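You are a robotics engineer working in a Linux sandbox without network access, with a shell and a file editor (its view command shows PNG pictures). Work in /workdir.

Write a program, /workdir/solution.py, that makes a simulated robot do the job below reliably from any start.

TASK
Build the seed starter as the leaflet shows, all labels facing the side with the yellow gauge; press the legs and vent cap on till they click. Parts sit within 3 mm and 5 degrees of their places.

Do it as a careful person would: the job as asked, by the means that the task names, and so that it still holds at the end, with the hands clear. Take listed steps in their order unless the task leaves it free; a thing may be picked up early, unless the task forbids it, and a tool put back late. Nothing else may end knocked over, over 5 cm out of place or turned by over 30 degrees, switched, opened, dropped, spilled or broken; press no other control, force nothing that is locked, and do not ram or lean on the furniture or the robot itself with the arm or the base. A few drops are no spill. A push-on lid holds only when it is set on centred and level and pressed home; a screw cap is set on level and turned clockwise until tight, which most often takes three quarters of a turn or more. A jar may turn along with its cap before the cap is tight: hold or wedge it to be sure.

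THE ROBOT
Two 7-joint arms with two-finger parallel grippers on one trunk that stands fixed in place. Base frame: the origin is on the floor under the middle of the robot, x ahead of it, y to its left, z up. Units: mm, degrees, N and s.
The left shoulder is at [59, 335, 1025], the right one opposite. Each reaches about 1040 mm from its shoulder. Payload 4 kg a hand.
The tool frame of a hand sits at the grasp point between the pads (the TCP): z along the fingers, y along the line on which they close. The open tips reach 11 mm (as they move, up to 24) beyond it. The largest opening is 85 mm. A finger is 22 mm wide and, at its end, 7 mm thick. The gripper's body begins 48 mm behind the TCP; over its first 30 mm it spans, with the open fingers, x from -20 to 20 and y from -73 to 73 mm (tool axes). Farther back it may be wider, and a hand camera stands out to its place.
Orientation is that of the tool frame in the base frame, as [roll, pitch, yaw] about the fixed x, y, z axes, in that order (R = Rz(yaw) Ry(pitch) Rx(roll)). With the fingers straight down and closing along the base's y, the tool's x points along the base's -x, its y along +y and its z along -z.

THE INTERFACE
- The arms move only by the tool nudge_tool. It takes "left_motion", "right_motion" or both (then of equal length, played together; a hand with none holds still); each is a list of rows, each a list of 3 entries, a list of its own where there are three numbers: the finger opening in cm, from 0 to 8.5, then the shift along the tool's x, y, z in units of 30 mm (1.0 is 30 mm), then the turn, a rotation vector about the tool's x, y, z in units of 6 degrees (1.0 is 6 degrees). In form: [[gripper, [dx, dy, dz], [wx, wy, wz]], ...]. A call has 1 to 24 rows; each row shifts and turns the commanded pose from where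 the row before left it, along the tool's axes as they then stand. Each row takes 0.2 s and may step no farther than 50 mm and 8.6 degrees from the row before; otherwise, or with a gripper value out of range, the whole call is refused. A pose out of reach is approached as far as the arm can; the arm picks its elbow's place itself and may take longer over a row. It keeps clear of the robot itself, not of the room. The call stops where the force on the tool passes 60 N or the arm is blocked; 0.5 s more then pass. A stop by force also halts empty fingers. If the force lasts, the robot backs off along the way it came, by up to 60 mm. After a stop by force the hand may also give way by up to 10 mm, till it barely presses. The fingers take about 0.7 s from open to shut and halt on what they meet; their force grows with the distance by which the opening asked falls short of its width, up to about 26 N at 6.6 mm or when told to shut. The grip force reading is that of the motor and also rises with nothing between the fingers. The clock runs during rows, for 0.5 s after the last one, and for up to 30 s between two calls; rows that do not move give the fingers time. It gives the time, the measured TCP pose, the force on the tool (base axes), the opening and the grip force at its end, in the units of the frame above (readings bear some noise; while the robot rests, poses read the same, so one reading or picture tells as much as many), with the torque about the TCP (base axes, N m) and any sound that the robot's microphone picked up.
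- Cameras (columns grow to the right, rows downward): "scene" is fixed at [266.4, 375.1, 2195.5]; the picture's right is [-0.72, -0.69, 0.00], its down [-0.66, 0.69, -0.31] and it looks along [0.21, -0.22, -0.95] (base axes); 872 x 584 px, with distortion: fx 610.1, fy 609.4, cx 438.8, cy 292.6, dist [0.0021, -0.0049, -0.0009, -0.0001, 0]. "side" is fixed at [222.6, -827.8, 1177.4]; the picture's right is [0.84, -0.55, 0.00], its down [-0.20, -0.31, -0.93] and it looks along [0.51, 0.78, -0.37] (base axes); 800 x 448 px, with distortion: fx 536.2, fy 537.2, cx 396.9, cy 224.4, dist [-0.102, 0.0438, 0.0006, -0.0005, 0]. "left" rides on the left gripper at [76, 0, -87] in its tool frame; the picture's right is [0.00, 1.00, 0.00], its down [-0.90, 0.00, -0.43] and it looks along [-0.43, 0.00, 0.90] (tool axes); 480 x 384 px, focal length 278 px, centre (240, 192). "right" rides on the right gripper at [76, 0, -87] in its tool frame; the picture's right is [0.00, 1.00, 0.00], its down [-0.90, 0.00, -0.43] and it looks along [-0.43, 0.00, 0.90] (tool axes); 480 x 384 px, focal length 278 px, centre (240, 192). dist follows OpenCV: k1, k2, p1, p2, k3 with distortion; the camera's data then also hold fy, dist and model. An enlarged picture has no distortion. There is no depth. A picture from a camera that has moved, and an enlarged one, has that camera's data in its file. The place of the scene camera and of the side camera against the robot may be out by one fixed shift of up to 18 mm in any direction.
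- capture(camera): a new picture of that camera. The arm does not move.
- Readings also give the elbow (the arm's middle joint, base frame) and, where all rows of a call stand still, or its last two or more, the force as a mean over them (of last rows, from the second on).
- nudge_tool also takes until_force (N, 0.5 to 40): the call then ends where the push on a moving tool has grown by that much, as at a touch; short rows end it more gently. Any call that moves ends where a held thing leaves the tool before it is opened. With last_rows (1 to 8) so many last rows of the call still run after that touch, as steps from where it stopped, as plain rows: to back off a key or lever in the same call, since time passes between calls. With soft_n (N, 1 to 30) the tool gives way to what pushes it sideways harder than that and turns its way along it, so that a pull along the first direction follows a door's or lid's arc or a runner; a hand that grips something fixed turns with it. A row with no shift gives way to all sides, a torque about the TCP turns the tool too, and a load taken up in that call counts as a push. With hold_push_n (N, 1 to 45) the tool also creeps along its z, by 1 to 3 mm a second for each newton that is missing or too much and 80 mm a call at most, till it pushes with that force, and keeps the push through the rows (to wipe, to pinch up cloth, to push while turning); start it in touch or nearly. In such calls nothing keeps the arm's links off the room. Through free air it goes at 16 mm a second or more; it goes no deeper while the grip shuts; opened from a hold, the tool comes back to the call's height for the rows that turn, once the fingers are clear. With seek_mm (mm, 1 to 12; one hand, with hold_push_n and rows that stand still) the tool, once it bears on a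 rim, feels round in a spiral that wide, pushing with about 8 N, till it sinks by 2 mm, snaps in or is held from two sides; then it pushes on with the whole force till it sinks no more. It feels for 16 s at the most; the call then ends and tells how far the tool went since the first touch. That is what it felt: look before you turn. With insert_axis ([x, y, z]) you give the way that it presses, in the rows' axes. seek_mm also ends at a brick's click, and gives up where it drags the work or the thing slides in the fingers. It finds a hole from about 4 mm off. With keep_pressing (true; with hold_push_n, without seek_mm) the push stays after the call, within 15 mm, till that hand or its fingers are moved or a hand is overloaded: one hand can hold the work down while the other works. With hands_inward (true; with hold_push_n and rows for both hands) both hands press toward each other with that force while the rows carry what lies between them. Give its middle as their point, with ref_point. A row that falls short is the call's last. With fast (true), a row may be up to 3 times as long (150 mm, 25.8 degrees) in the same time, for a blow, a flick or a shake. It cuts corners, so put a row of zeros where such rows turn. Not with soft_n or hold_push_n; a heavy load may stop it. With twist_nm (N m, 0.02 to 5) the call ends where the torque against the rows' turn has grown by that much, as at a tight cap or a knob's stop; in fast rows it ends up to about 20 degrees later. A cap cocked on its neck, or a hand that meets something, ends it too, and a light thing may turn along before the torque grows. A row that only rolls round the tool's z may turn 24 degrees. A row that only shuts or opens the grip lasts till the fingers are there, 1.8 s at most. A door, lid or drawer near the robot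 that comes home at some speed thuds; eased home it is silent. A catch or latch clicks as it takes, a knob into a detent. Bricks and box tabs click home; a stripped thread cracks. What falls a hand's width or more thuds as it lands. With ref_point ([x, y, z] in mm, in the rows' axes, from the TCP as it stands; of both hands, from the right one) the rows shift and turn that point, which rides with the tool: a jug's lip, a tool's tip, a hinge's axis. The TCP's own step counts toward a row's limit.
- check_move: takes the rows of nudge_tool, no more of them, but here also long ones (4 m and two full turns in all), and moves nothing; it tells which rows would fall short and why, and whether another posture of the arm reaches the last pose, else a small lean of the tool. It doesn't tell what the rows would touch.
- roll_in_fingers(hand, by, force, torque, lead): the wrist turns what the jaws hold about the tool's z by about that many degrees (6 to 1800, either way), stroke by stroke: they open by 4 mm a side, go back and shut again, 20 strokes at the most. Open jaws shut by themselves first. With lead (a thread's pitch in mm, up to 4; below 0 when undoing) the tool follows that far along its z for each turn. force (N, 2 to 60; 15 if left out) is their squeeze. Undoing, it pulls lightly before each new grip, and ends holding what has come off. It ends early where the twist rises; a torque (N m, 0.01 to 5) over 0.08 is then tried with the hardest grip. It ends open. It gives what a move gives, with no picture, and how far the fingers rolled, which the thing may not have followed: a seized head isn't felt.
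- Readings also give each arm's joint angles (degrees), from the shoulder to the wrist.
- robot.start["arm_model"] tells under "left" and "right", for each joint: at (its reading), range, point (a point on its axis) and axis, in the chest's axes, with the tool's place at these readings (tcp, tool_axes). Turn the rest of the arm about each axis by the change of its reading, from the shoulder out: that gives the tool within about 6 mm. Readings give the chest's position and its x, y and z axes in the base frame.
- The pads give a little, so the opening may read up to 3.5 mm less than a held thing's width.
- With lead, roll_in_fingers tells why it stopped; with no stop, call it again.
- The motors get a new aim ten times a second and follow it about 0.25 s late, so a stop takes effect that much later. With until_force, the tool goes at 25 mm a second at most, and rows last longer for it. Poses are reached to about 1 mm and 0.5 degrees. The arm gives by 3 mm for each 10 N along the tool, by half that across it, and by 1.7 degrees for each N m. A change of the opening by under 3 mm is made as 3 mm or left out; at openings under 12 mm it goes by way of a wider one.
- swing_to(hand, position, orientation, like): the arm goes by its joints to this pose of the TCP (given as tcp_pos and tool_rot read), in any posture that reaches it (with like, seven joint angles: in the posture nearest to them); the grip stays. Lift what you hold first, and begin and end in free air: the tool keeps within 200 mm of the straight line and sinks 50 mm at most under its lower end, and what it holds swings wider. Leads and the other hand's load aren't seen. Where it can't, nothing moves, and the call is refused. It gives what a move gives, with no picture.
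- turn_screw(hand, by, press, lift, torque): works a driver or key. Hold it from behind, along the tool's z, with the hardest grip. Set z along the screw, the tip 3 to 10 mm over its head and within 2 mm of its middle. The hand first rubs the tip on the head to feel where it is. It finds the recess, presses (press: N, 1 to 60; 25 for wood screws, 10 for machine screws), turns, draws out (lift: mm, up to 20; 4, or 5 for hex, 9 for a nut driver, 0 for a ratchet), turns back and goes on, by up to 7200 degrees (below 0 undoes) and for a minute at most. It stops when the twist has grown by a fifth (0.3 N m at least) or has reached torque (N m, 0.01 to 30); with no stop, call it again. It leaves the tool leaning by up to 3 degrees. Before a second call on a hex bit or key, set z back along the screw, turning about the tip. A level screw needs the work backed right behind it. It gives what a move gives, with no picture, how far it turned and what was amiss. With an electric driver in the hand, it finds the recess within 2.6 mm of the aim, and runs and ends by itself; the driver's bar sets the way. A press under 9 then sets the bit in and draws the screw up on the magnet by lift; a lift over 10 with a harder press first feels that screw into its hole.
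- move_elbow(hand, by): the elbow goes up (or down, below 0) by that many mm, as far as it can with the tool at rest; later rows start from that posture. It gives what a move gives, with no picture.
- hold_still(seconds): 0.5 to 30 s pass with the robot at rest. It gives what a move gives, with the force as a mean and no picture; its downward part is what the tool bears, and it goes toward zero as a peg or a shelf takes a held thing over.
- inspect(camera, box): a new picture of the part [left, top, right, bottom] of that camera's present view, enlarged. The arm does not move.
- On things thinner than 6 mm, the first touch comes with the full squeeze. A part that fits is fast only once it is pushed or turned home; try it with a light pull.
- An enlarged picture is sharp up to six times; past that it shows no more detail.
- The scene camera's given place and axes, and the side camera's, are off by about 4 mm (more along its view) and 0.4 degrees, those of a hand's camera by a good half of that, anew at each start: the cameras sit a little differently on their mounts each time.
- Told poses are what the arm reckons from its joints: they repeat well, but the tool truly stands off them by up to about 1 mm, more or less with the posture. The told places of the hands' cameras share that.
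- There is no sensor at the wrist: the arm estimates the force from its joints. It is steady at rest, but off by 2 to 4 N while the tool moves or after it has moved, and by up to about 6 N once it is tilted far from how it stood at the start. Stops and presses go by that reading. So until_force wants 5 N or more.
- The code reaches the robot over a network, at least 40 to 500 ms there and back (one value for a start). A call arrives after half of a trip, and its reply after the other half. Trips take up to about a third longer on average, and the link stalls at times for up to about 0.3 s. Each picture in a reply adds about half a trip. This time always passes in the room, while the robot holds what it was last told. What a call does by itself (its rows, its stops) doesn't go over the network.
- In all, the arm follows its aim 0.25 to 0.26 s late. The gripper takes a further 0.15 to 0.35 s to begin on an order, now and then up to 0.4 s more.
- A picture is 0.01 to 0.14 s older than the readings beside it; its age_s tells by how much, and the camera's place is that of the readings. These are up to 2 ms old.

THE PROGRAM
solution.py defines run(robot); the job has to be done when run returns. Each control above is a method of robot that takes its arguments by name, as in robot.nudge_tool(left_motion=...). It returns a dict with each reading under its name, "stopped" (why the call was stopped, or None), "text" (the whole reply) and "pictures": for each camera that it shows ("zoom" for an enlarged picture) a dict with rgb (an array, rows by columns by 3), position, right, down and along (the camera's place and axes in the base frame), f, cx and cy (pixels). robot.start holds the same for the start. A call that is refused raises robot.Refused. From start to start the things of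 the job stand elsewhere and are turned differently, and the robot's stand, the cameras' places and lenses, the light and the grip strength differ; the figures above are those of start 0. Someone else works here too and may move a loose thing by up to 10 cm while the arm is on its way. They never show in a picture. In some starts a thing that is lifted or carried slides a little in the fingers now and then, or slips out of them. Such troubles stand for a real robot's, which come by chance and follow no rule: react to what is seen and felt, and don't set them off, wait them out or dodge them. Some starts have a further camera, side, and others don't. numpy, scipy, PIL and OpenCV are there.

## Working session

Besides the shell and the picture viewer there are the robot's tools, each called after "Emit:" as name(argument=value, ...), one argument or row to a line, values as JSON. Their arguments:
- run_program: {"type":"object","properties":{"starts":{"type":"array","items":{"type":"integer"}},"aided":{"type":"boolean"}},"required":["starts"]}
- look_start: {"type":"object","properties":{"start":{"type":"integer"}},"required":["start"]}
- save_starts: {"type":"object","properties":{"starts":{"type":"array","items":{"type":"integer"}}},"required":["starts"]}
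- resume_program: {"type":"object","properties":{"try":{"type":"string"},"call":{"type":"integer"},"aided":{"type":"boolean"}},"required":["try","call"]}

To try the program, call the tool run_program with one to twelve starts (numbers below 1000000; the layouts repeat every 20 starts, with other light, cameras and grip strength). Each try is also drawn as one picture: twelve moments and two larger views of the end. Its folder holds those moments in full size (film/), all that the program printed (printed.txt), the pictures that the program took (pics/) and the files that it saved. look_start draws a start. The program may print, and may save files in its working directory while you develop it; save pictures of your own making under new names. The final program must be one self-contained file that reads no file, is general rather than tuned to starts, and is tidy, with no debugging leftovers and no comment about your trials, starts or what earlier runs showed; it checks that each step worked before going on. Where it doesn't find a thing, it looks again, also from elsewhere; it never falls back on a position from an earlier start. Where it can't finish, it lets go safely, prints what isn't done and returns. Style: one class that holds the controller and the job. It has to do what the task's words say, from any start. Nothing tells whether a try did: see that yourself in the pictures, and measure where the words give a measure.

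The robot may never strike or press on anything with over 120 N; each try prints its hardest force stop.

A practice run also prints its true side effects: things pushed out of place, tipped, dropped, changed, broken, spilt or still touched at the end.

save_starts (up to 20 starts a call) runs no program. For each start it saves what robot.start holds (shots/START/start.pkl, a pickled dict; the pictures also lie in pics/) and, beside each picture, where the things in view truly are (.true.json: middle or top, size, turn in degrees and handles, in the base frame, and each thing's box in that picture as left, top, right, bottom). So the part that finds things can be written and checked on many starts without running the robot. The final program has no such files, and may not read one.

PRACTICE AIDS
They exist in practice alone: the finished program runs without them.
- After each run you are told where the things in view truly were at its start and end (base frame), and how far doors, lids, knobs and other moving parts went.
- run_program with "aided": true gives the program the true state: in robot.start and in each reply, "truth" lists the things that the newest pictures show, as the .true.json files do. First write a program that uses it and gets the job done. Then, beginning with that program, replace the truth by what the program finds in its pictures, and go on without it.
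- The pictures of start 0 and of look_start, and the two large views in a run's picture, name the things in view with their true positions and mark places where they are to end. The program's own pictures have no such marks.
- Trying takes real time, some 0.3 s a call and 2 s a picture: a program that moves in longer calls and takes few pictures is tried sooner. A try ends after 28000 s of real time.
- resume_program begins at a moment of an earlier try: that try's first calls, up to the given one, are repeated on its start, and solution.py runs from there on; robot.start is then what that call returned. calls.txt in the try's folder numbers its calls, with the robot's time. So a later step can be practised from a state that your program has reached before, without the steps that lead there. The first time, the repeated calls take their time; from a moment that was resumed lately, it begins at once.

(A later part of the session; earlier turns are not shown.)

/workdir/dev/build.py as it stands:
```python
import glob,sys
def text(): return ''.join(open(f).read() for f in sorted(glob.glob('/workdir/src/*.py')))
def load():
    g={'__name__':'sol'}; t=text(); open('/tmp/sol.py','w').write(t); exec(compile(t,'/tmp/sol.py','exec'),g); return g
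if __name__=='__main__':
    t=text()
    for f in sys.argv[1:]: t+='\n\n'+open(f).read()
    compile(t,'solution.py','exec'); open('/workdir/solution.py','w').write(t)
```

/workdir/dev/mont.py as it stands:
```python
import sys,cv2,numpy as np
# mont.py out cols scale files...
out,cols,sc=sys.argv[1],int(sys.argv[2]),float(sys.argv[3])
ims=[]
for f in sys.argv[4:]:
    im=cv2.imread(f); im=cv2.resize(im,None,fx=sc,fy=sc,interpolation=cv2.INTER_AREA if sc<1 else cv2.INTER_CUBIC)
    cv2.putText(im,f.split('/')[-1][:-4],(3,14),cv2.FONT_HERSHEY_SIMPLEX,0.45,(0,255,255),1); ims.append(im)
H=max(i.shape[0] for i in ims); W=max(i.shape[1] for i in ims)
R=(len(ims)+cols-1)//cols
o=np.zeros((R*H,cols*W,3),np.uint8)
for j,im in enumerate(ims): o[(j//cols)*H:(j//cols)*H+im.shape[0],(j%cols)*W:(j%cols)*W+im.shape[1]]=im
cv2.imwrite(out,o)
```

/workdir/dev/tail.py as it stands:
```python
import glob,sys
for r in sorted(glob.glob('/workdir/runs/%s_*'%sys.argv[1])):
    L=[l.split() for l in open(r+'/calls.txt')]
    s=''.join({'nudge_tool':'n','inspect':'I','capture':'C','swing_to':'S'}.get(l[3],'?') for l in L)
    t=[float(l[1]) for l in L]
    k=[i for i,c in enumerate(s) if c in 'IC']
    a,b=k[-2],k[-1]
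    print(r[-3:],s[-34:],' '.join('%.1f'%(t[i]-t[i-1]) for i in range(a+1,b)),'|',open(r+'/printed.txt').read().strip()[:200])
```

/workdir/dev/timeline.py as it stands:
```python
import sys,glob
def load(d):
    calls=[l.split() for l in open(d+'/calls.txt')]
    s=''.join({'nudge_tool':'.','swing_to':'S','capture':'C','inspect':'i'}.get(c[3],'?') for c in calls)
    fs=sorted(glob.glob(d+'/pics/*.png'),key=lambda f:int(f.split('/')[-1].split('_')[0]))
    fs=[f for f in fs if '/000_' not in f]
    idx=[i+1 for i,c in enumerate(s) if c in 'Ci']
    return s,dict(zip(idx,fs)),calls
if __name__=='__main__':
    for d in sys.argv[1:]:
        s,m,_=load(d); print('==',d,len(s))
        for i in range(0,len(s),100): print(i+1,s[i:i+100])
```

Emit:
run_program(
  starts=[148,149,150,151,152,153,154,155,156,157,158,159],
)

```text
start 148: the program ran to its end; ended at 1392 s after 666 calls; force stops 0; side effects: none; picture: runs/059_start148/film.png
truly, at the start (base frame, mm): pot deck middle [721.0, -329.0, 759.0], turned 104.0 degrees; sown pot middle [430.0, 541.0, 770.0], turned -156.0 degrees; sown pot middle [644.0, 277.0, 770.0], turned -155.0 degrees; sown pot middle [471.0, 280.0, 770.0], turned 167.0 degrees; sown pot middle [733.0, 294.0, 770.0], turned -32.0 degrees; sown pot middle [452.0, 409.0, 770.0], turned -12.0 degrees; sown pot middle [737.0, 162.0, 770.0], turned 72.0 degrees; red pot label middle [496.0, -261.0, 786.0], turned -90.0 degrees; yellow pot label middle [496.0, -147.0, 786.0], turned -90.0 degrees; blue pot label middle [496.0, -223.0, 786.0], turned -90.0 degrees; red pot label middle [496.0, -185.0, 786.0], turned -90.0 degrees; yellow pot label middle [496.0, -299.0, 786.0], turned -90.0 degrees; blue pot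 label middle [496.0, -337.0, 786.0], turned -90.0 degrees; humidity dome middle [614.0, 497.0, 794.0], turned -106.0 degrees; deck leg middle [408.0, 123.0, 748.0], turned 164.0 degrees; deck leg middle [538.0, -278.0, 748.0], turned 56.0 degrees
truly, at the end (base frame, mm): pot deck middle [565.0, 70.0, 791.0], turned -89.0 degrees; sown pot middle [529.0, 11.0, 774.0], turned 91.0 degrees; sown pot middle [601.0, 72.0, 774.0], turned 91.0 degrees; sown pot middle [601.0, 11.0, 774.0], turned 91.0 degrees; sown pot middle [528.0, 131.0, 774.0], turned -89.0 degrees; sown pot middle [529.0, 71.0, 774.0], turned -89.0 degrees; sown pot middle [600.0, 131.0, 774.0], turned 91.0 degrees; red pot label middle [528.0, 132.0, 812.0], turned -89.0 degrees; yellow pot label middle [600.0, 72.0, 812.0], turned -89.0 degrees; blue pot label middle [601.0, 12.0, 812.0], turned -90.0 degrees; red pot label middle [600.0, 131.0, 812.0], turned -89.0 degrees; yellow pot label middle [529.0, 70.0, 812.0], turned -89.0 degrees; blue pot label middle [529.0, 11.0, 812.0], turned -89.0 degrees; humidity dome middle [567.0, 70.0, 845.0], turned 91.0 degrees; deck leg middle [616.0, -31.0, 769.0], turned -123.0 degrees; deck leg middle [514.0, 172.0, 769.0], turned -177.0 degrees

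start 149: the program ran to its end; ended at 1148 s after 585 calls; force stops 0; side effects: none; picture: runs/059_start149/film.png
truly, at the start (base frame, mm): pot deck middle [630.0, -303.0, 760.0], turned -99.0 degrees; sown pot middle [537.0, 517.0, 770.0], turned -154.0 degrees; sown pot middle [356.0, 191.0, 770.0], turned 49.0 degrees; sown pot middle [477.0, 227.0, 770.0], turned 79.0 degrees; sown pot middle [419.0, 419.0, 770.0], turned 130.0 degrees; sown pot middle [375.0, 542.0, 770.0], turned -34.0 degrees; sown pot middle [453.0, 309.0, 770.0], turned 100.0 degrees; red pot label middle [445.0, -316.0, 786.0], turned -97.0 degrees; yellow pot label middle [459.0, -203.0, 786.0], turned -97.0 degrees; blue pot label middle [450.0, -279.0, 786.0], turned -97.0 degrees; red pot label middle [455.0, -241.0, 786.0], turned -97.0 degrees; yellow pot label middle [440.0, -354.0, 786.0], turned -97.0 degrees; blue pot label middle [435.0, -392.0, 786.0], turned -97.0 degrees; humidity dome middle [773.0, 373.0, 794.0], turned 40.0 degrees; deck leg middle [344.0, -4.0, 748.0], turned 135.0 degrees; deck leg middle [696.0, -112.0, 748.0], turned -57.0 degrees
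truly, at the end (base frame, mm): pot deck middle [515.0, 18.0, 791.0], turned -90.0 degrees; sown pot middle [480.0, 19.0, 774.0], turned 90.0 degrees; sown pot middle [552.0, 19.0, 774.0], turned 90.0 degrees; sown pot middle [552.0, 79.0, 774.0], turned 90.0 degrees; sown pot middle [480.0, 79.0, 774.0], turned 90.0 degrees; sown pot middle [480.0, -41.0, 774.0], turned -90.0 degrees; sown pot middle [552.0, -41.0, 774.0], turned 90.0 degrees; red pot label middle [479.0, 78.0, 812.0], turned -90.0 degrees; yellow pot label middle [552.0, 19.0, 812.0], turned -90.0 degrees; blue pot label middle [551.0, -41.0, 812.0], turned -90.0 degrees; red pot label middle [552.0, 79.0, 812.0], turned -90.0 degrees; yellow pot label middle [480.0, 19.0, 812.0], turned -90.0 degrees; blue pot label middle [479.0, -41.0, 812.0], turned -90.0 degrees; humidity dome middle [517.0, 19.0, 845.0], turned 90.0 degrees; deck leg middle [566.0, 121.0, 769.0], turned 1.0 degrees; deck leg middle [566.0, -83.0, 769.0], turned -122.0 degrees

start 150: the program ran to its end; ended at 1255 s after 570 calls; force stops 0; side effects: none; picture: runs/059_start150/film.png
truly, at the start (base frame, mm): pot deck middle [751.0, -347.0, 756.0], turned -25.0 degrees; sown pot middle [410.0, 427.0, 770.0], turned -72.0 degrees; sown pot middle [547.0, 345.0, 770.0], turned -137.0 degrees; sown pot middle [396.0, 81.0, 770.0], turned 173.0 degrees; sown pot middle [526.0, 496.0, 770.0], turned 57.0 degrees; sown pot middle [420.0, 225.0, 770.0], turned 25.0 degrees; sown pot middle [512.0, 217.0, 770.0], turned -93.0 degrees; red pot label middle [497.0, -357.0, 786.0], turned -88.0 degrees; yellow pot label middle [492.0, -243.0, 786.0], turned -88.0 degrees; blue pot label middle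 [495.0, -319.0, 786.0], turned -88.0 degrees; red pot label middle [494.0, -281.0, 786.0], turned -88.0 degrees; yellow pot label middle [498.0, -395.0, 786.0], turned -88.0 degrees; blue pot label middle [500.0, -433.0, 786.0], turned -88.0 degrees; humidity dome middle [731.0, 382.0, 794.0], turned -171.0 degrees; deck leg middle [403.0, 9.0, 748.0], turned -75.0 degrees; deck leg middle [475.0, -163.0, 748.0], turned -145.0 degrees
truly, at the end (base frame, mm): pot deck middle [566.0, 21.0, 791.0], turned 89.0 degrees; sown pot middle [530.0, 21.0, 774.0], turned -90.0 degrees; sown pot middle [530.0, 81.0, 774.0], turned 89.0 degrees; sown pot middle [602.0, 20.0, 774.0], turned 90.0 degrees; sown pot middle [529.0, -39.0, 774.0], turned -90.0 degrees; sown pot middle [601.0, -40.0, 774.0], turned -90.0 degrees; sown pot middle [602.0, 80.0, 774.0], turned -91.0 degrees; red pot label middle [530.0, 80.0, 812.0], turned -91.0 degrees; yellow pot label middle [602.0, 20.0, 812.0], turned -90.0 degrees; blue pot label middle [602.0, -40.0, 812.0], turned -90.0 degrees; red pot label middle [603.0, 80.0, 812.0], turned -91.0 degrees; yellow pot label middle [530.0, 21.0, 812.0], turned -90.0 degrees; blue pot label middle [528.0, -39.0, 812.0], turned -90.0 degrees; humidity dome middle [567.0, 19.0, 845.0], turned 89.0 degrees; deck leg middle [616.0, 122.0, 769.0], turned 1.0 degrees; deck leg middle [516.0, -82.0, 769.0], turned -79.0 degrees

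start 151: the program ran to its end; ended at 1143 s after 399 calls; force stops 0; side effects: none; picture: runs/059_start151/film.png
truly, at the start (base frame, mm): pot deck middle [748.0, -326.0, 760.0], turned 44.0 degrees; sown pot middle [480.0, 583.0, 770.0], turned -85.0 degrees; sown pot middle [543.0, 378.0, 770.0], turned 174.0 degrees; sown pot middle [492.0, 488.0, 770.0], turned -131.0 degrees; sown pot middle [628.0, 552.0, 770.0], turned -99.0 degrees; sown pot middle [475.0, 266.0, 770.0], turned 83.0 degrees; sown pot middle [546.0, 283.0, 770.0], turned -85.0 degrees; red pot label middle [546.0, -261.0, 786.0], turned -90.0 degrees; yellow pot label middle [546.0, -147.0, 786.0], turned -90.0 degrees; blue pot label middle [546.0, -223.0, 786.0], turned -90.0 degrees; red pot label middle [546.0, -185.0, 786.0], turned -90.0 degrees; yellow pot label middle [546.0, -299.0, 786.0], turned -90.0 degrees; blue pot label middle [546.0, -337.0, 786.0], turned -90.0 degrees; humidity dome middle [712.0, 366.0, 794.0], turned -80.0 degrees; deck leg middle [451.0, -339.0, 748.0], turned 110.0 degrees; deck leg middle [494.0, -338.0, 748.0], turned -92.0 degrees
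truly, at the end (base frame, mm): pot deck middle [748.0, -326.0, 760.0], turned 44.0 degrees; sown pot middle [480.0, 583.0, 770.0], turned -85.0 degrees; sown pot middle [543.0, 378.0, 770.0], turned 174.0 degrees; sown pot middle [492.0, 488.0, 770.0], turned -131.0 degrees; sown pot middle [628.0, 552.0, 770.0], turned -99.0 degrees; sown pot middle [475.0, 266.0, 770.0], turned 83.0 degrees; sown pot middle [546.0, 283.0, 770.0], turned -85.0 degrees; red pot label middle [546.0, -261.0, 786.0], turned -90.0 degrees; yellow pot label middle [546.0, -147.0, 786.0], turned -90.0 degrees; blue pot label middle [546.0, -223.0, 786.0], turned -90.0 degrees; red pot label middle [546.0, -185.0, 786.0], turned -90.0 degrees; yellow pot label middle [546.0, -299.0, 786.0], turned -90.0 degrees; blue pot label middle [546.0, -337.0, 786.0], turned -90.0 degrees; humidity dome middle [712.0, 366.0, 794.0], turned -80.0 degrees; deck leg middle [666.0, 171.0, 769.0], turned 45.0 degrees; deck leg middle [533.0, -37.0, 752.0], turned -6.0 degrees
Failed in finding a leg that can be taken. Not in place: leg, deck, pot, pot, pot, pot, pot, pot, red label, yellow label, blue label, red label, yellow label, blue label, dome, cap.

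start 152: the program ran to its end; ended at 1272 s after 650 calls; force stops 0; side effects: none; picture: runs/059_start152/film.png
truly, at the start (base frame, mm): pot deck middle [862.0, -174.0, 760.0], turned -86.0 degrees; sown pot middle [556.0, 519.0, 770.0], turned 129.0 degrees; sown pot middle [555.0, 432.0, 770.0], turned -82.0 degrees; sown pot middle [562.0, 300.0, 770.0], turned -28.0 degrees; sown pot middle [641.0, 532.0, 770.0], turned -110.0 degrees; sown pot middle [644.0, 444.0, 770.0], turned -55.0 degrees; sown pot middle [658.0, 352.0, 770.0], turned -84.0 degrees; red pot label middle [642.0, -169.0, 786.0], turned -98.0 degrees; yellow pot label middle [657.0, -56.0, 786.0], turned -98.0 degrees; blue pot label middle [647.0, -132.0, 786.0], turned -98.0 degrees; red pot label middle [652.0, -94.0, 786.0], turned -98.0 degrees; yellow pot label middle [636.0, -207.0, 786.0], turned -98.0 degrees; blue pot label middle [631.0, -245.0, 786.0], turned -98.0 degrees; humidity dome middle [784.0, 476.0, 794.0], turned -91.0 degrees; deck leg middle [733.0, -388.0, 748.0], turned -19.0 degrees; deck leg middle [542.0, -61.0, 748.0], turned -40.0 degrees
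truly, at the end (base frame, mm): pot deck middle [716.0, 120.0, 791.0], turned -91.0 degrees; sown pot middle [679.0, 120.0, 774.0], turned 89.0 degrees; sown pot middle [680.0, 180.0, 774.0], turned 89.0 degrees; sown pot middle [751.0, 119.0, 774.0], turned 90.0 degrees; sown pot middle [679.0, 60.0, 774.0], turned 90.0 degrees; sown pot middle [751.0, 59.0, 774.0], turned -90.0 degrees; sown pot middle [752.0, 179.0, 774.0], turned 89.0 degrees; red pot label middle [680.0, 179.0, 812.0], turned -91.0 degrees; yellow pot label middle [751.0, 118.0, 812.0], turned -90.0 degrees; blue pot label middle [751.0, 58.0, 812.0], turned -90.0 degrees; red pot label middle [752.0, 180.0, 812.0], turned -90.0 degrees; yellow pot label middle [679.0, 120.0, 812.0], turned -90.0 degrees; blue pot label middle [679.0, 61.0, 812.0], turned -90.0 degrees; humidity dome middle [717.0, 119.0, 845.0], turned -91.0 degrees; deck leg middle [666.0, 222.0, 769.0], turned -1.0 degrees; deck leg middle [766.0, 221.0, 769.0], turned 0.0 degrees

start 153: the program ran to its end; ended at 1178 s after 592 calls; force stops 0; side effects: none; picture: runs/059_start153/film.png
truly, at the start (base frame, mm): pot deck middle [872.0, -328.0, 760.0], turned -41.0 degrees; sown pot middle [633.0, 467.0, 770.0], turned 4.0 degrees; sown pot middle [547.0, 368.0, 770.0], turned -91.0 degrees; sown pot middle [646.0, 281.0, 770.0], turned 19.0 degrees; sown pot middle [772.0, 292.0, 770.0], turned -167.0 degrees; sown pot middle [561.0, 558.0, 770.0], turned 42.0 degrees; sown pot middle [563.0, 149.0, 770.0], turned -63.0 degrees; red pot label middle [644.0, -274.0, 786.0], turned -89.0 degrees; yellow pot label middle [642.0, -160.0, 786.0], turned -89.0 degrees; blue pot label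 middle [643.0, -236.0, 786.0], turned -89.0 degrees; red pot label middle [642.0, -198.0, 786.0], turned -89.0 degrees; yellow pot label middle [645.0, -312.0, 786.0], turned -89.0 degrees; blue pot label middle [646.0, -350.0, 786.0], turned -89.0 degrees; humidity dome middle [837.0, 462.0, 794.0], turned 91.0 degrees; deck leg middle [544.0, -90.0, 748.0], turned 118.0 degrees; deck leg middle [544.0, 59.0, 748.0], turned -159.0 degrees
truly, at the end (base frame, mm): pot deck middle [716.0, 70.0, 791.0], turned 91.0 degrees; sown pot middle [681.0, 70.0, 774.0], turned -90.0 degrees; sown pot middle [680.0, 130.0, 774.0], turned -89.0 degrees; sown pot middle [752.0, 130.0, 774.0], turned 91.0 degrees; sown pot middle [753.0, 10.0, 774.0], turned 90.0 degrees; sown pot middle [682.0, 10.0, 774.0], turned -89.0 degrees; sown pot middle [752.0, 70.0, 774.0], turned -90.0 degrees; red pot label middle [680.0, 129.0, 812.0], turned -89.0 degrees; yellow pot label middle [753.0, 70.0, 812.0], turned -90.0 degrees; blue pot label middle [753.0, 9.0, 812.0], turned -90.0 degrees; red pot label middle [753.0, 131.0, 812.0], turned -89.0 degrees; yellow pot label middle [681.0, 69.0, 812.0], turned -89.0 degrees; blue pot label middle [681.0, 10.0, 812.0], turned -89.0 degrees; humidity dome middle [718.0, 71.0, 845.0], turned 91.0 degrees; deck leg middle [766.0, -32.0, 769.0], turned -2.0 degrees; deck leg middle [666.0, -32.0, 769.0], turned 42.0 degrees

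start 154: the program ran to its end; ended at 1217 s after 604 calls; force stops 0; side effects: none; picture: runs/059_start154/film.png
truly, at the start (base frame, mm): pot deck middle [773.0, -480.0, 760.0], turned -77.0 degrees; sown pot middle [580.0, 378.0, 770.0], turned 83.0 degrees; sown pot middle [497.0, 33.0, 770.0], turned 42.0 degrees; sown pot middle [520.0, 132.0, 770.0], turned -179.0 degrees; sown pot middle [598.0, 126.0, 770.0], turned -162.0 degrees; sown pot middle [559.0, 218.0, 770.0], turned -110.0 degrees; sown pot middle [833.0, 66.0, 770.0], turned -125.0 degrees; red pot label middle [603.0, -438.0, 786.0], turned -93.0 degrees; yellow pot label middle [610.0, -324.0, 786.0], turned -93.0 degrees; blue pot label middle [605.0, -400.0, 786.0], turned -93.0 degrees; red pot label middle [608.0, -362.0, 786.0], turned -93.0 degrees; yellow pot label middle [601.0, -476.0, 786.0], turned -93.0 degrees; blue pot label middle [599.0, -513.0, 786.0], turned -93.0 degrees; humidity dome middle [779.0, 275.0, 794.0], turned -53.0 degrees; deck leg middle [813.0, -63.0, 748.0], turned -160.0 degrees; deck leg middle [500.0, -236.0, 748.0], turned 4.0 degrees
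truly, at the end (base frame, mm): pot deck middle [666.0, -80.0, 791.0], turned 90.0 degrees; sown pot middle [630.0, -140.0, 774.0], turned -90.0 degrees; sown pot middle [702.0, -139.0, 774.0], turned 90.0 degrees; sown pot middle [629.0, -20.0, 774.0], turned -90.0 degrees; sown pot middle [701.0, -79.0, 774.0], turned -90.0 degrees; sown pot middle [629.0, -80.0, 774.0], turned 90.0 degrees; sown pot middle [701.0, -19.0, 774.0], turned -90.0 degrees; red pot label middle [629.0, -20.0, 812.0], turned -89.0 degrees; yellow pot label middle [701.0, -78.0, 812.0], turned -90.0 degrees; blue pot label middle [702.0, -140.0, 812.0], turned -90.0 degrees; red pot label middle [701.0, -18.0, 812.0], turned -90.0 degrees; yellow pot label middle [629.0, -80.0, 812.0], turned -89.0 degrees; blue pot label middle [629.0, -139.0, 812.0], turned -89.0 degrees; humidity dome middle [667.0, -80.0, 845.0], turned -90.0 degrees; deck leg middle [616.0, -182.0, 769.0], turned 19.0 degrees; deck leg middle [716.0, -182.0, 769.0], turned 0.0 degrees

start 155: the program ran to its end; ended at 1100 s after 544 calls; force stops 0; side effects: none; picture: runs/059_start155/film.png
truly, at the start (base frame, mm): pot deck middle [817.0, -300.0, 759.0], turned 48.0 degrees; sown pot middle [706.0, 454.0, 770.0], turned -96.0 degrees; sown pot middle [557.0, 134.0, 770.0], turned -91.0 degrees; sown pot middle [563.0, 385.0, 770.0], turned -94.0 degrees; sown pot middle [675.0, 549.0, 770.0], turned -38.0 degrees; sown pot middle [686.0, 343.0, 770.0], turned 141.0 degrees; sown pot middle [635.0, 261.0, 770.0], turned -19.0 degrees; red pot label middle [646.0, -261.0, 786.0], turned -90.0 degrees; yellow pot label middle [646.0, -147.0, 786.0], turned -90.0 degrees; blue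 pot label middle [646.0, -223.0, 786.0], turned -90.0 degrees; red pot label middle [646.0, -185.0, 786.0], turned -90.0 degrees; yellow pot label middle [646.0, -299.0, 786.0], turned -90.0 degrees; blue pot label middle [646.0, -337.0, 786.0], turned -90.0 degrees; humidity dome middle [862.0, 374.0, 794.0], turned -83.0 degrees; deck leg middle [547.0, 23.0, 748.0], turned 61.0 degrees; deck leg middle [899.0, -73.0, 748.0], turned -43.0 degrees
truly, at the end (base frame, mm): pot deck middle [717.0, 70.0, 791.0], turned 90.0 degrees; sown pot middle [680.0, 70.0, 774.0], turned 90.0 degrees; sown pot middle [752.0, 70.0, 774.0], turned -90.0 degrees; sown pot middle [681.0, 130.0, 774.0], turned 90.0 degrees; sown pot middle [681.0, 10.0, 774.0], turned -90.0 degrees; sown pot middle [752.0, 10.0, 774.0], turned 90.0 degrees; sown pot middle [753.0, 130.0, 774.0], turned -90.0 degrees; red pot label middle [681.0, 131.0, 812.0], turned -90.0 degrees; yellow pot label middle [752.0, 71.0, 812.0], turned -90.0 degrees; blue pot label middle [752.0, 10.0, 812.0], turned -90.0 degrees; red pot label middle [753.0, 130.0, 812.0], turned -90.0 degrees; yellow pot label middle [680.0, 70.0, 812.0], turned -90.0 degrees; blue pot label middle [680.0, 11.0, 812.0], turned -90.0 degrees; humidity dome middle [718.0, 70.0, 845.0], turned -90.0 degrees; deck leg middle [766.0, -32.0, 769.0], turned -1.0 degrees; deck leg middle [666.0, -32.0, 769.0], turned 0.0 degrees

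start 156: the program ran to its end; ended at 1241 s after 615 calls; force stops 0; side effects: none; picture: runs/059_start156/film.png
truly, at the start (base frame, mm): pot deck middle [826.0, -341.0, 760.0], turned -81.0 degrees; sown pot middle [657.0, 401.0, 770.0], turned 17.0 degrees; sown pot middle [575.0, 344.0, 770.0], turned 169.0 degrees; sown pot middle [565.0, 257.0, 770.0], turned 136.0 degrees; sown pot middle [642.0, 507.0, 770.0], turned -13.0 degrees; sown pot middle [552.0, 442.0, 770.0], turned -30.0 degrees; sown pot middle [661.0, 280.0, 770.0], turned 106.0 degrees; red pot label middle [650.0, -231.0, 786.0], turned -96.0 degrees; yellow pot label middle [662.0, -118.0, 786.0], turned -96.0 degrees; blue pot label middle [654.0, -193.0, 786.0], turned -96.0 degrees; red pot label middle [658.0, -155.0, 786.0], turned -96.0 degrees; yellow pot label middle [646.0, -269.0, 786.0], turned -96.0 degrees; blue pot label middle [642.0, -307.0, 786.0], turned -96.0 degrees; humidity dome middle [803.0, 419.0, 794.0], turned -90.0 degrees; deck leg middle [554.0, -65.0, 748.0], turned 15.0 degrees; deck leg middle [546.0, -1.0, 748.0], turned 89.0 degrees
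truly, at the end (base frame, mm): pot deck middle [717.0, 68.0, 791.0], turned -90.0 degrees; sown pot middle [680.0, 129.0, 774.0], turned -90.0 degrees; sown pot middle [752.0, 9.0, 774.0], turned 90.0 degrees; sown pot middle [752.0, 69.0, 774.0], turned 90.0 degrees; sown pot middle [680.0, 9.0, 774.0], turned -90.0 degrees; sown pot middle [680.0, 69.0, 774.0], turned -90.0 degrees; sown pot middle [752.0, 129.0, 774.0], turned 90.0 degrees; red pot label middle [680.0, 128.0, 812.0], turned -90.0 degrees; yellow pot label middle [752.0, 70.0, 812.0], turned -90.0 degrees; blue pot label middle [752.0, 9.0, 812.0], turned -90.0 degrees; red pot label middle [753.0, 129.0, 812.0], turned -90.0 degrees; yellow pot label middle [680.0, 69.0, 812.0], turned 90.0 degrees; blue pot label middle [680.0, 9.0, 812.0], turned -90.0 degrees; humidity dome middle [718.0, 69.0, 845.0], turned -90.0 degrees; deck leg middle [766.0, 171.0, 769.0], turned 1.0 degrees; deck leg middle [766.0, -33.0, 769.0], turned -1.0 degrees

start 157: the program ran to its end; ended at 1077 s after 513 calls; force stops 0; side effects: none; picture: runs/059_start157/film.png
truly, at the start (base frame, mm): pot deck middle [616.0, -300.0, 760.0], turned -78.0 degrees; sown pot middle [524.0, 521.0, 770.0], turned 95.0 degrees; sown pot middle [419.0, 299.0, 770.0], turned -150.0 degrees; sown pot middle [351.0, 107.0, 770.0], turned 101.0 degrees; sown pot middle [577.0, 239.0, 770.0], turned -80.0 degrees; sown pot middle [409.0, 215.0, 770.0], turned -149.0 degrees; sown pot middle [715.0, 62.0, 770.0], turned 92.0 degrees; red pot label middle [458.0, -321.0, 786.0], turned -83.0 degrees; yellow pot label middle [445.0, -208.0, 786.0], turned -83.0 degrees; blue pot label middle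 [454.0, -283.0, 786.0], turned -83.0 degrees; red pot label middle [449.0, -246.0, 786.0], turned -83.0 degrees; yellow pot label middle [462.0, -359.0, 786.0], turned -83.0 degrees; blue pot label middle [467.0, -397.0, 786.0], turned -83.0 degrees; humidity dome middle [698.0, 429.0, 794.0], turned -173.0 degrees; deck leg middle [366.0, -426.0, 748.0], turned -131.0 degrees; deck leg middle [665.0, -61.0, 748.0], turned 60.0 degrees
truly, at the end (base frame, mm): pot deck middle [515.0, 20.0, 791.0], turned 90.0 degrees; sown pot middle [479.0, -40.0, 774.0], turned -91.0 degrees; sown pot middle [480.0, 20.0, 774.0], turned 90.0 degrees; sown pot middle [551.0, -41.0, 774.0], turned 90.0 degrees; sown pot middle [552.0, 79.0, 774.0], turned -90.0 degrees; sown pot middle [480.0, 80.0, 774.0], turned 89.0 degrees; sown pot middle [551.0, 19.0, 774.0], turned 90.0 degrees; red pot label middle [480.0, 80.0, 812.0], turned -90.0 degrees; yellow pot label middle [551.0, 20.0, 812.0], turned -90.0 degrees; blue pot label middle [551.0, -41.0, 812.0], turned -90.0 degrees; red pot label middle [552.0, 79.0, 812.0], turned -90.0 degrees; yellow pot label middle [480.0, 20.0, 812.0], turned -90.0 degrees; blue pot label middle [479.0, -41.0, 812.0], turned -90.0 degrees; humidity dome middle [517.0, 20.0, 845.0], turned -90.0 degrees; deck leg middle [466.0, 122.0, 769.0], turned -1.0 degrees; deck leg middle [566.0, 121.0, 769.0], turned 0.0 degrees

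start 158: the program ran to its end; ended at 1234 s after 607 calls; force stops 0; side effects: none; picture: runs/059_start158/film.png
truly, at the start (base frame, mm): pot deck middle [664.0, -333.0, 760.0], turned -102.0 degrees; sown pot middle [403.0, 539.0, 770.0], turned -72.0 degrees; sown pot middle [404.0, 406.0, 770.0], turned -92.0 degrees; sown pot middle [740.0, 151.0, 770.0], turned -32.0 degrees; sown pot middle [490.0, 487.0, 770.0], turned 104.0 degrees; sown pot middle [506.0, 310.0, 770.0], turned 178.0 degrees; sown pot middle [714.0, 67.0, 770.0], turned 86.0 degrees; red pot label middle [507.0, -314.0, 786.0], turned -87.0 degrees; yellow pot label middle [501.0, -200.0, 786.0], turned -87.0 degrees; blue pot label middle [505.0, -276.0, 786.0], turned -87.0 degrees; red pot label middle [503.0, -238.0, 786.0], turned -87.0 degrees; yellow pot label middle [509.0, -352.0, 786.0], turned -87.0 degrees; blue pot label middle [511.0, -390.0, 786.0], turned -87.0 degrees; humidity dome middle [768.0, 357.0, 794.0], turned -87.0 degrees; deck leg middle [442.0, -249.0, 748.0], turned 5.0 degrees; deck leg middle [373.0, -277.0, 748.0], turned 76.0 degrees
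truly, at the end (base frame, mm): pot deck middle [565.0, 71.0, 791.0], turned -90.0 degrees; sown pot middle [529.0, 11.0, 774.0], turned 90.0 degrees; sown pot middle [529.0, 131.0, 774.0], turned -90.0 degrees; sown pot middle [600.0, 71.0, 774.0], turned -90.0 degrees; sown pot middle [529.0, 71.0, 774.0], turned -90.0 degrees; sown pot middle [600.0, 11.0, 774.0], turned 90.0 degrees; sown pot middle [600.0, 131.0, 774.0], turned 90.0 degrees; red pot label middle [529.0, 130.0, 812.0], turned -90.0 degrees; yellow pot label middle [600.0, 71.0, 812.0], turned -90.0 degrees; blue pot label middle [600.0, 11.0, 812.0], turned -90.0 degrees; red pot label middle [600.0, 131.0, 812.0], turned 92.0 degrees; yellow pot label middle [528.0, 70.0, 812.0], turned -90.0 degrees; humidity dome middle [566.0, 71.0, 845.0], turned -90.0 degrees; deck leg middle [515.0, -31.0, 769.0], turned -15.0 degrees; deck leg middle [515.0, 173.0, 769.0], turned 0.0 degrees; deck leg middle [615.0, -31.0, 769.0], turned 0.0 degrees

start 159: the program ran to its end; ended at 1042 s after 547 calls; force stops 0; side effects: none; picture: runs/059_start159/film.png
truly, at the start (base frame, mm): pot deck middle [816.0, -246.0, 760.0], turned -97.0 degrees; sown pot middle [624.0, 444.0, 770.0], turned -126.0 degrees; sown pot middle [544.0, 569.0, 770.0], turned -120.0 degrees; sown pot middle [557.0, -25.0, 770.0], turned -157.0 degrees; sown pot middle [669.0, 321.0, 770.0], turned -53.0 degrees; sown pot middle [550.0, 254.0, 770.0], turned 77.0 degrees; sown pot middle [717.0, 587.0, 770.0], turned 13.0 degrees; red pot label middle [672.0, -239.0, 786.0], turned -93.0 degrees; yellow pot label middle [677.0, -125.0, 786.0], turned -93.0 degrees; blue pot label middle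 [674.0, -201.0, 786.0], turned -93.0 degrees; red pot label middle [676.0, -163.0, 786.0], turned -93.0 degrees; yellow pot label middle [671.0, -277.0, 786.0], turned -93.0 degrees; blue pot label middle [669.0, -315.0, 786.0], turned -93.0 degrees; humidity dome middle [812.0, 371.0, 794.0], turned 88.0 degrees; deck leg middle [742.0, -447.0, 748.0], turned 169.0 degrees; deck leg middle [554.0, -97.0, 748.0], turned -139.0 degrees
truly, at the end (base frame, mm): pot deck middle [714.0, 70.0, 791.0], turned -90.0 degrees; sown pot middle [678.0, 130.0, 774.0], turned 90.0 degrees; sown pot middle [677.0, 70.0, 774.0], turned 90.0 degrees; sown pot middle [749.0, 70.0, 774.0], turned 90.0 degrees; sown pot middle [750.0, 130.0, 774.0], turned -90.0 degrees; sown pot middle [749.0, 10.0, 774.0], turned 90.0 degrees; sown pot middle [677.0, 10.0, 774.0], turned -90.0 degrees; red pot label middle [677.0, 130.0, 812.0], turned -90.0 degrees; yellow pot label middle [750.0, 70.0, 812.0], turned -90.0 degrees; blue pot label middle [749.0, 11.0, 812.0], turned -90.0 degrees; red pot label middle [749.0, 130.0, 812.0], turned -90.0 degrees; yellow pot label middle [677.0, 69.0, 812.0], turned -90.0 degrees; blue pot label middle [677.0, 10.0, 812.0], turned -90.0 degrees; humidity dome middle [715.0, 68.0, 845.0], turned 90.0 degrees; deck leg middle [764.0, -33.0, 769.0], turned -31.0 degrees; deck leg middle [664.0, 171.0, 769.0], turned -180.0 degrees
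```

```bash
cd /workdir; python dev/tail.py 059; python dev/t_capseat.py /tmp/caps.png runs/059_*; cat dev/span.py | head -30; python dev/timeline.py runs/059_start151 2>/dev/null | head -20; ls runs/059_start158/film
```

```text
148 nnnnnnnnnnCnInnnnnnnIInnnnnnnnnInS 1.9 5.5 1.0 1.0 1.0 0.8 1.2 0.9 1.4 | 
149 nnnnnnnnInInnnnnnnnnIInnnnnnnnnInS 1.6 5.6 1.0 1.0 1.1 0.8 1.6 1.1 1.4 | 
150 nnnnnnInnInnnnnnnnICnnnnnnnnnnnInS 2.0 1.0 1.1 5.9 1.2 1.2 1.2 1.1 1.4 1.2 2.1 | 
151 IIIInnnInInnnInSCIIIIIInnnInInnInS 5.7 2.4 | Failed in finding a leg that can be taken. Not in place: leg, deck, pot, pot, pot, pot, pot, pot, red label, yellow label, blue label, red label, yellow label, blue label, dome, cap.
152 nnnnnnnnInInnnnnnnIInnnnnnnnnnInnS 1.3 0.7 5.5 1.0 0.9 1.0 0.7 1.2 1.1 1.8 | 
153 nnnnnnnnInInnnnnnnnIInnnnnnnnnnInS 1.4 5.4 1.3 1.0 1.1 0.8 1.7 1.0 0.9 1.9 | 
154 nnInInSnnnInnnnnnnnIInnnnnnnnnnInS 2.2 5.9 1.0 1.0 1.0 1.0 0.8 1.3 1.0 1.4 | 
155 nnnnnnnnnInnInnnnnnnIInnnnnnnnnInS 1.5 5.4 1.1 1.1 0.8 1.7 1.1 0.9 1.4 | 
156 nnnnnnnnnCnInnnnnnnnIInnnnnnnnnInS 1.6 5.7 1.0 1.1 1.1 0.8 1.6 1.1 1.6 | 
157 nnnnnnnnnInnInnnnnnnIInnnnnnnnnInS 2.1 5.6 1.2 1.2 1.2 1.1 1.4 1.2 1.8 | 
158 nnnnInInnInInnnnnnnnICnnnnnnnnnInS 1.5 5.4 1.2 1.0 0.8 1.6 0.9 0.8 1.9 | 
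159 nnnnnnnInnInnnnnnnnnIInnnnnnnnnInS 1.3 5.7 1.0 1.0 0.9 0.8 1.2 1.0 1.9 | 
runs/059_start148 foot above seat 1.7 score 1.00
runs/059_start149 foot above seat -1.3 score 0.97
runs/059_start150 foot above seat 0.7 score 1.00
runs/059_start151 foot above seat -2.0 score 0.19
runs/059_start152 foot above seat 4.5 score 1.00
runs/059_start153 foot above seat 2.9 score 1.00
runs/059_start154 foot above seat 0.7 score 0.91
runs/059_start155 foot above seat 5.2 score 1.00
runs/059_start156 foot above seat 2.2 score 0.93
runs/059_start157 foot above seat 0.2 score 0.96
runs/059_start158 foot above seat -0.9 score 0.98
runs/059_start159 foot above seat 3.0 score 1.00
import sys,subprocess
sys.path.insert(0,'/workdir/dev')
from timeline import load
d,a,b=sys.argv[1],int(sys.argv[2]),int(sys.argv[3]); cols=sys.argv[4] if len(sys.argv)>4 else '6'; sc=sys.argv[5] if len(sys.argv)>5 else '0.62'
st,m,_=load(d); ks=[k for k in m if a<=k<=b]
print(' '.join(f"{k}:{m[k].split('/')[-1][:-4]}" for k in ks))
subprocess.run(['python','/workdir/dev/mont.py','/tmp/span.png',cols,sc]+[m[k] for k in ks])
== runs/059_start151 399
1 .S.SC..C.C..C..C.C.S...C.C.C..C.C.SCiCiiiiii..i.i.........i........S..ii...........i.S..i........i..
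101 ......S..ii..........i..S...i...........i.i.i.i.S..i.......i.......i.......i.......S..ii..........i.
201 SCiiiiii...i.i..i.SCiiiiii...i.i..i.SCiiiiii..i.i...i.SCiiiiii...i.i..i.SCiiiiii...i.i..i.SCiiiiii..
301 i.i..i.SCiiiiii..i..i..i.SCiiiiii..i.i...i.SCiiiiii...i.i..i.SCiiiiii...i.i...i.SCiiiiii...i.i..i.S
00_0s.png
01_40s.png
02_84s.png
03_116s.png
04_175s.png
05_270s.png
06_446s.png
07_616s.png
08_799s.png
09_936s.png
10_1099s.png
11_1234s.png
```

View /workdir/runs/059_start158/film.png

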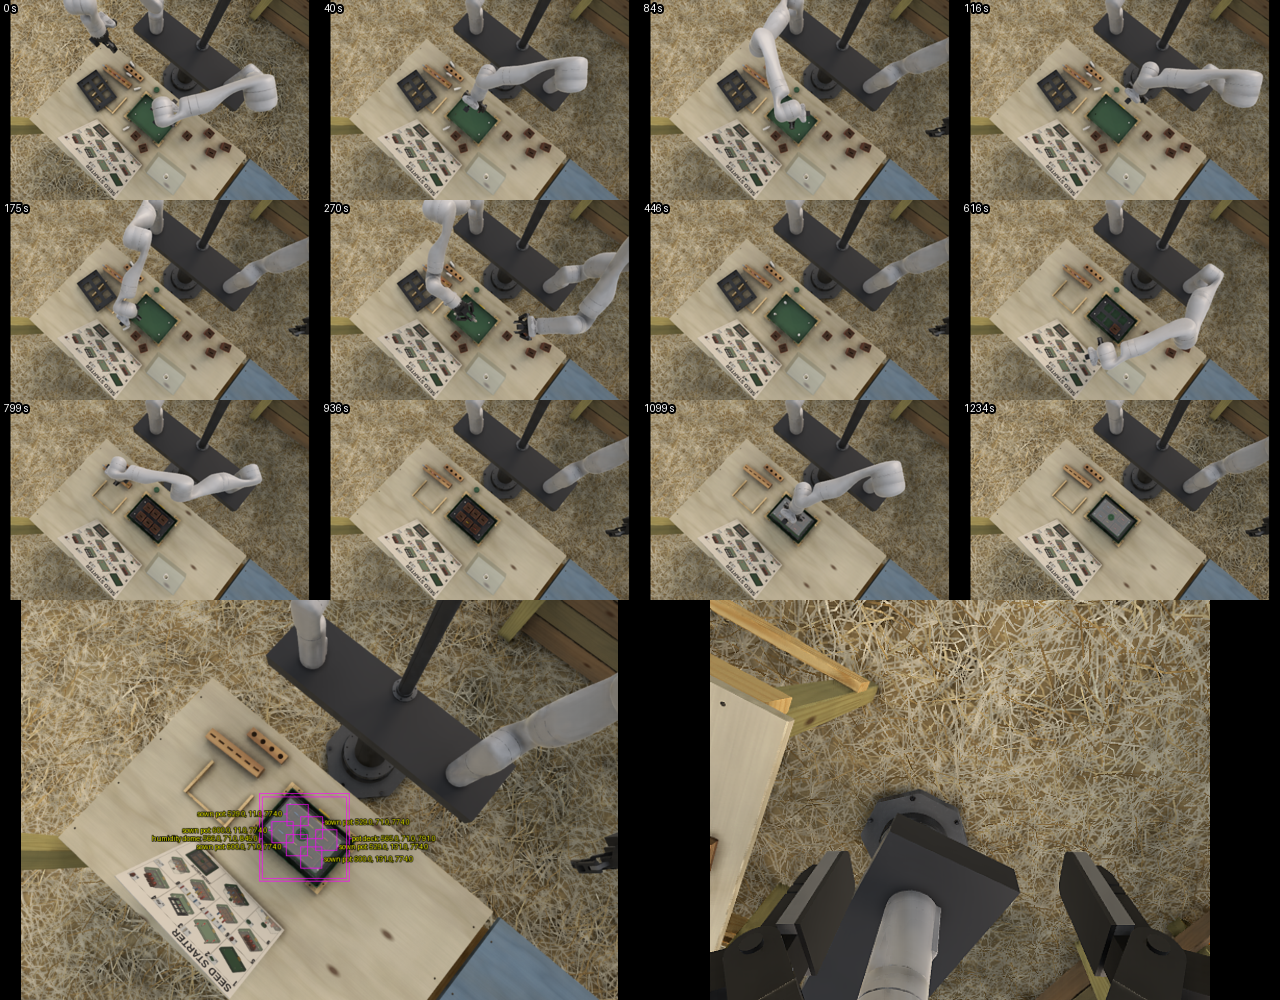

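View /workdir/runs/059_start151/film.png

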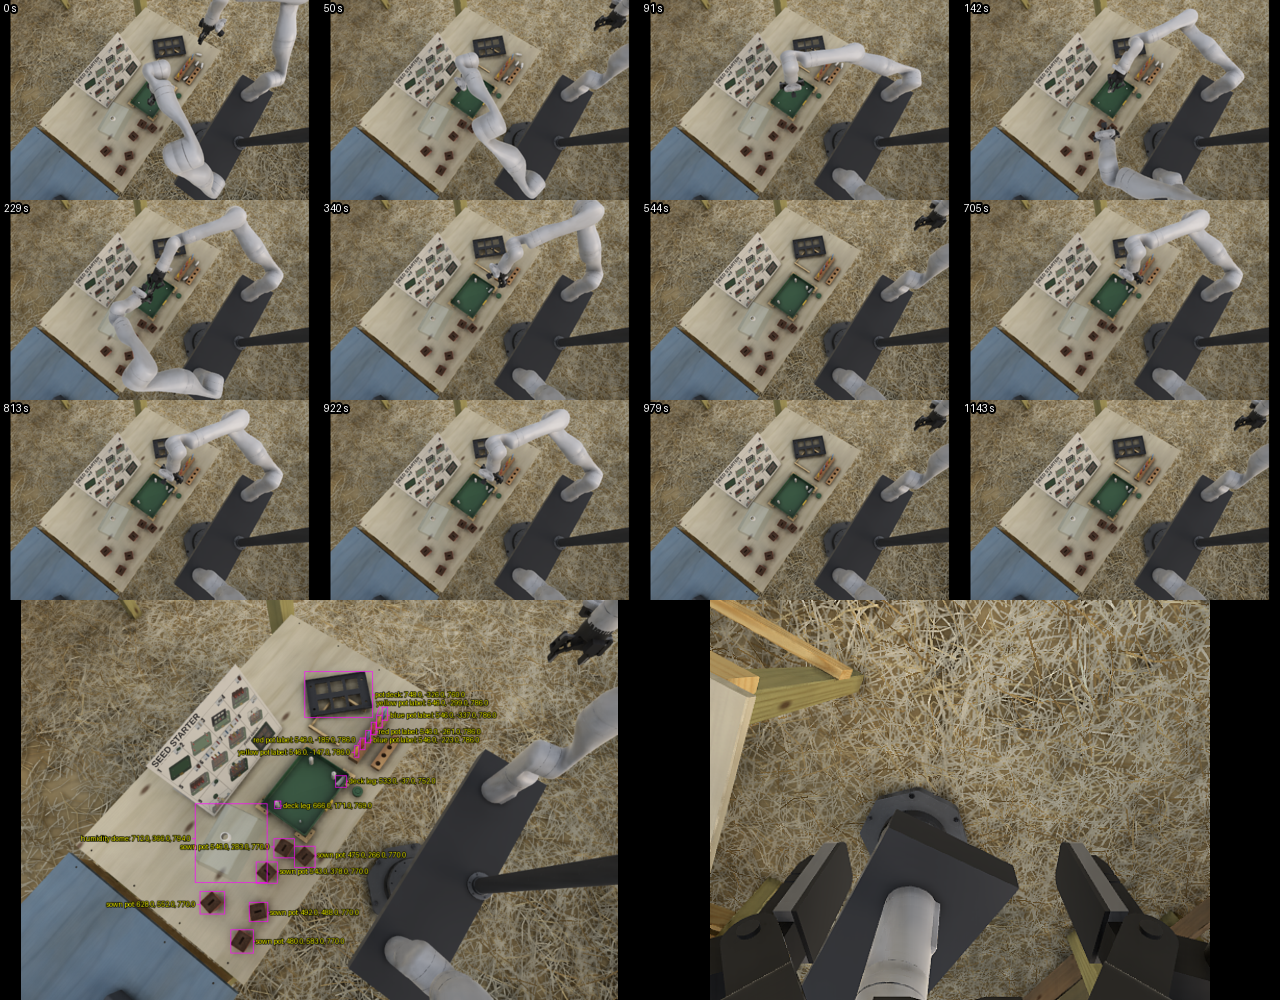

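```bash
cd /workdir && python dev/timeline.py runs/059_start158 | tail -4; python dev/span.py runs/059_start158 470 607 6 0.6; cp /tmp/span.png /tmp/span158.png; python dev/span.py runs/059_start151 100 220 6 0.6
```

```text
301 ii.......i..i.......iC.......i..i.........ii.......i..i.........ii.......i.i.............i.i.i.i.S..
401 .........i.......S..ii......i.i.......ii.....i.S...i.......ii......i.i.......ii.....i..i.......ii...
501 ..i..i........ii.....i.S..C......Ci.........Ci.........Ci.........i.i........i.i..i.i........iC.....
601 ....i.S
470:519_zoom 478:528_zoom 479:529_zoom 485:535_zoom 488:538_zoom 496:546_zoom 497:547_zoom 503:553_zoom 506:556_zoom 515:566_zoom 516:567_zoom 522:573_zoom 527:578_left 534:585_left 535:586_zoom 545:597_left 546:598_zoom 556:608_left 557:609_zoom 567:619_zoom 569:622_zoom 578:631_zoom 580:633_zoom 583:636_zoom 585:638_zoom 594:647_zoom 595:648_left 605:659_zoom
110:138_zoom 111:139_zoom 122:151_zoom 129:160_zoom 141:173_zoom 143:176_zoom 145:178_zoom 147:180_zoom 152:186_zoom 160:195_zoom 168:204_zoom 176:213_zoom 187:225_zoom 188:226_zoom 199:238_zoom 202:242_scene 203:243_zoom 204:244_zoom 205:245_zoom 206:246_zoom 207:247_zoom 208:248_zoom 212:252_zoom 214:254_zoom 217:257_zoom 220:261_scene
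```

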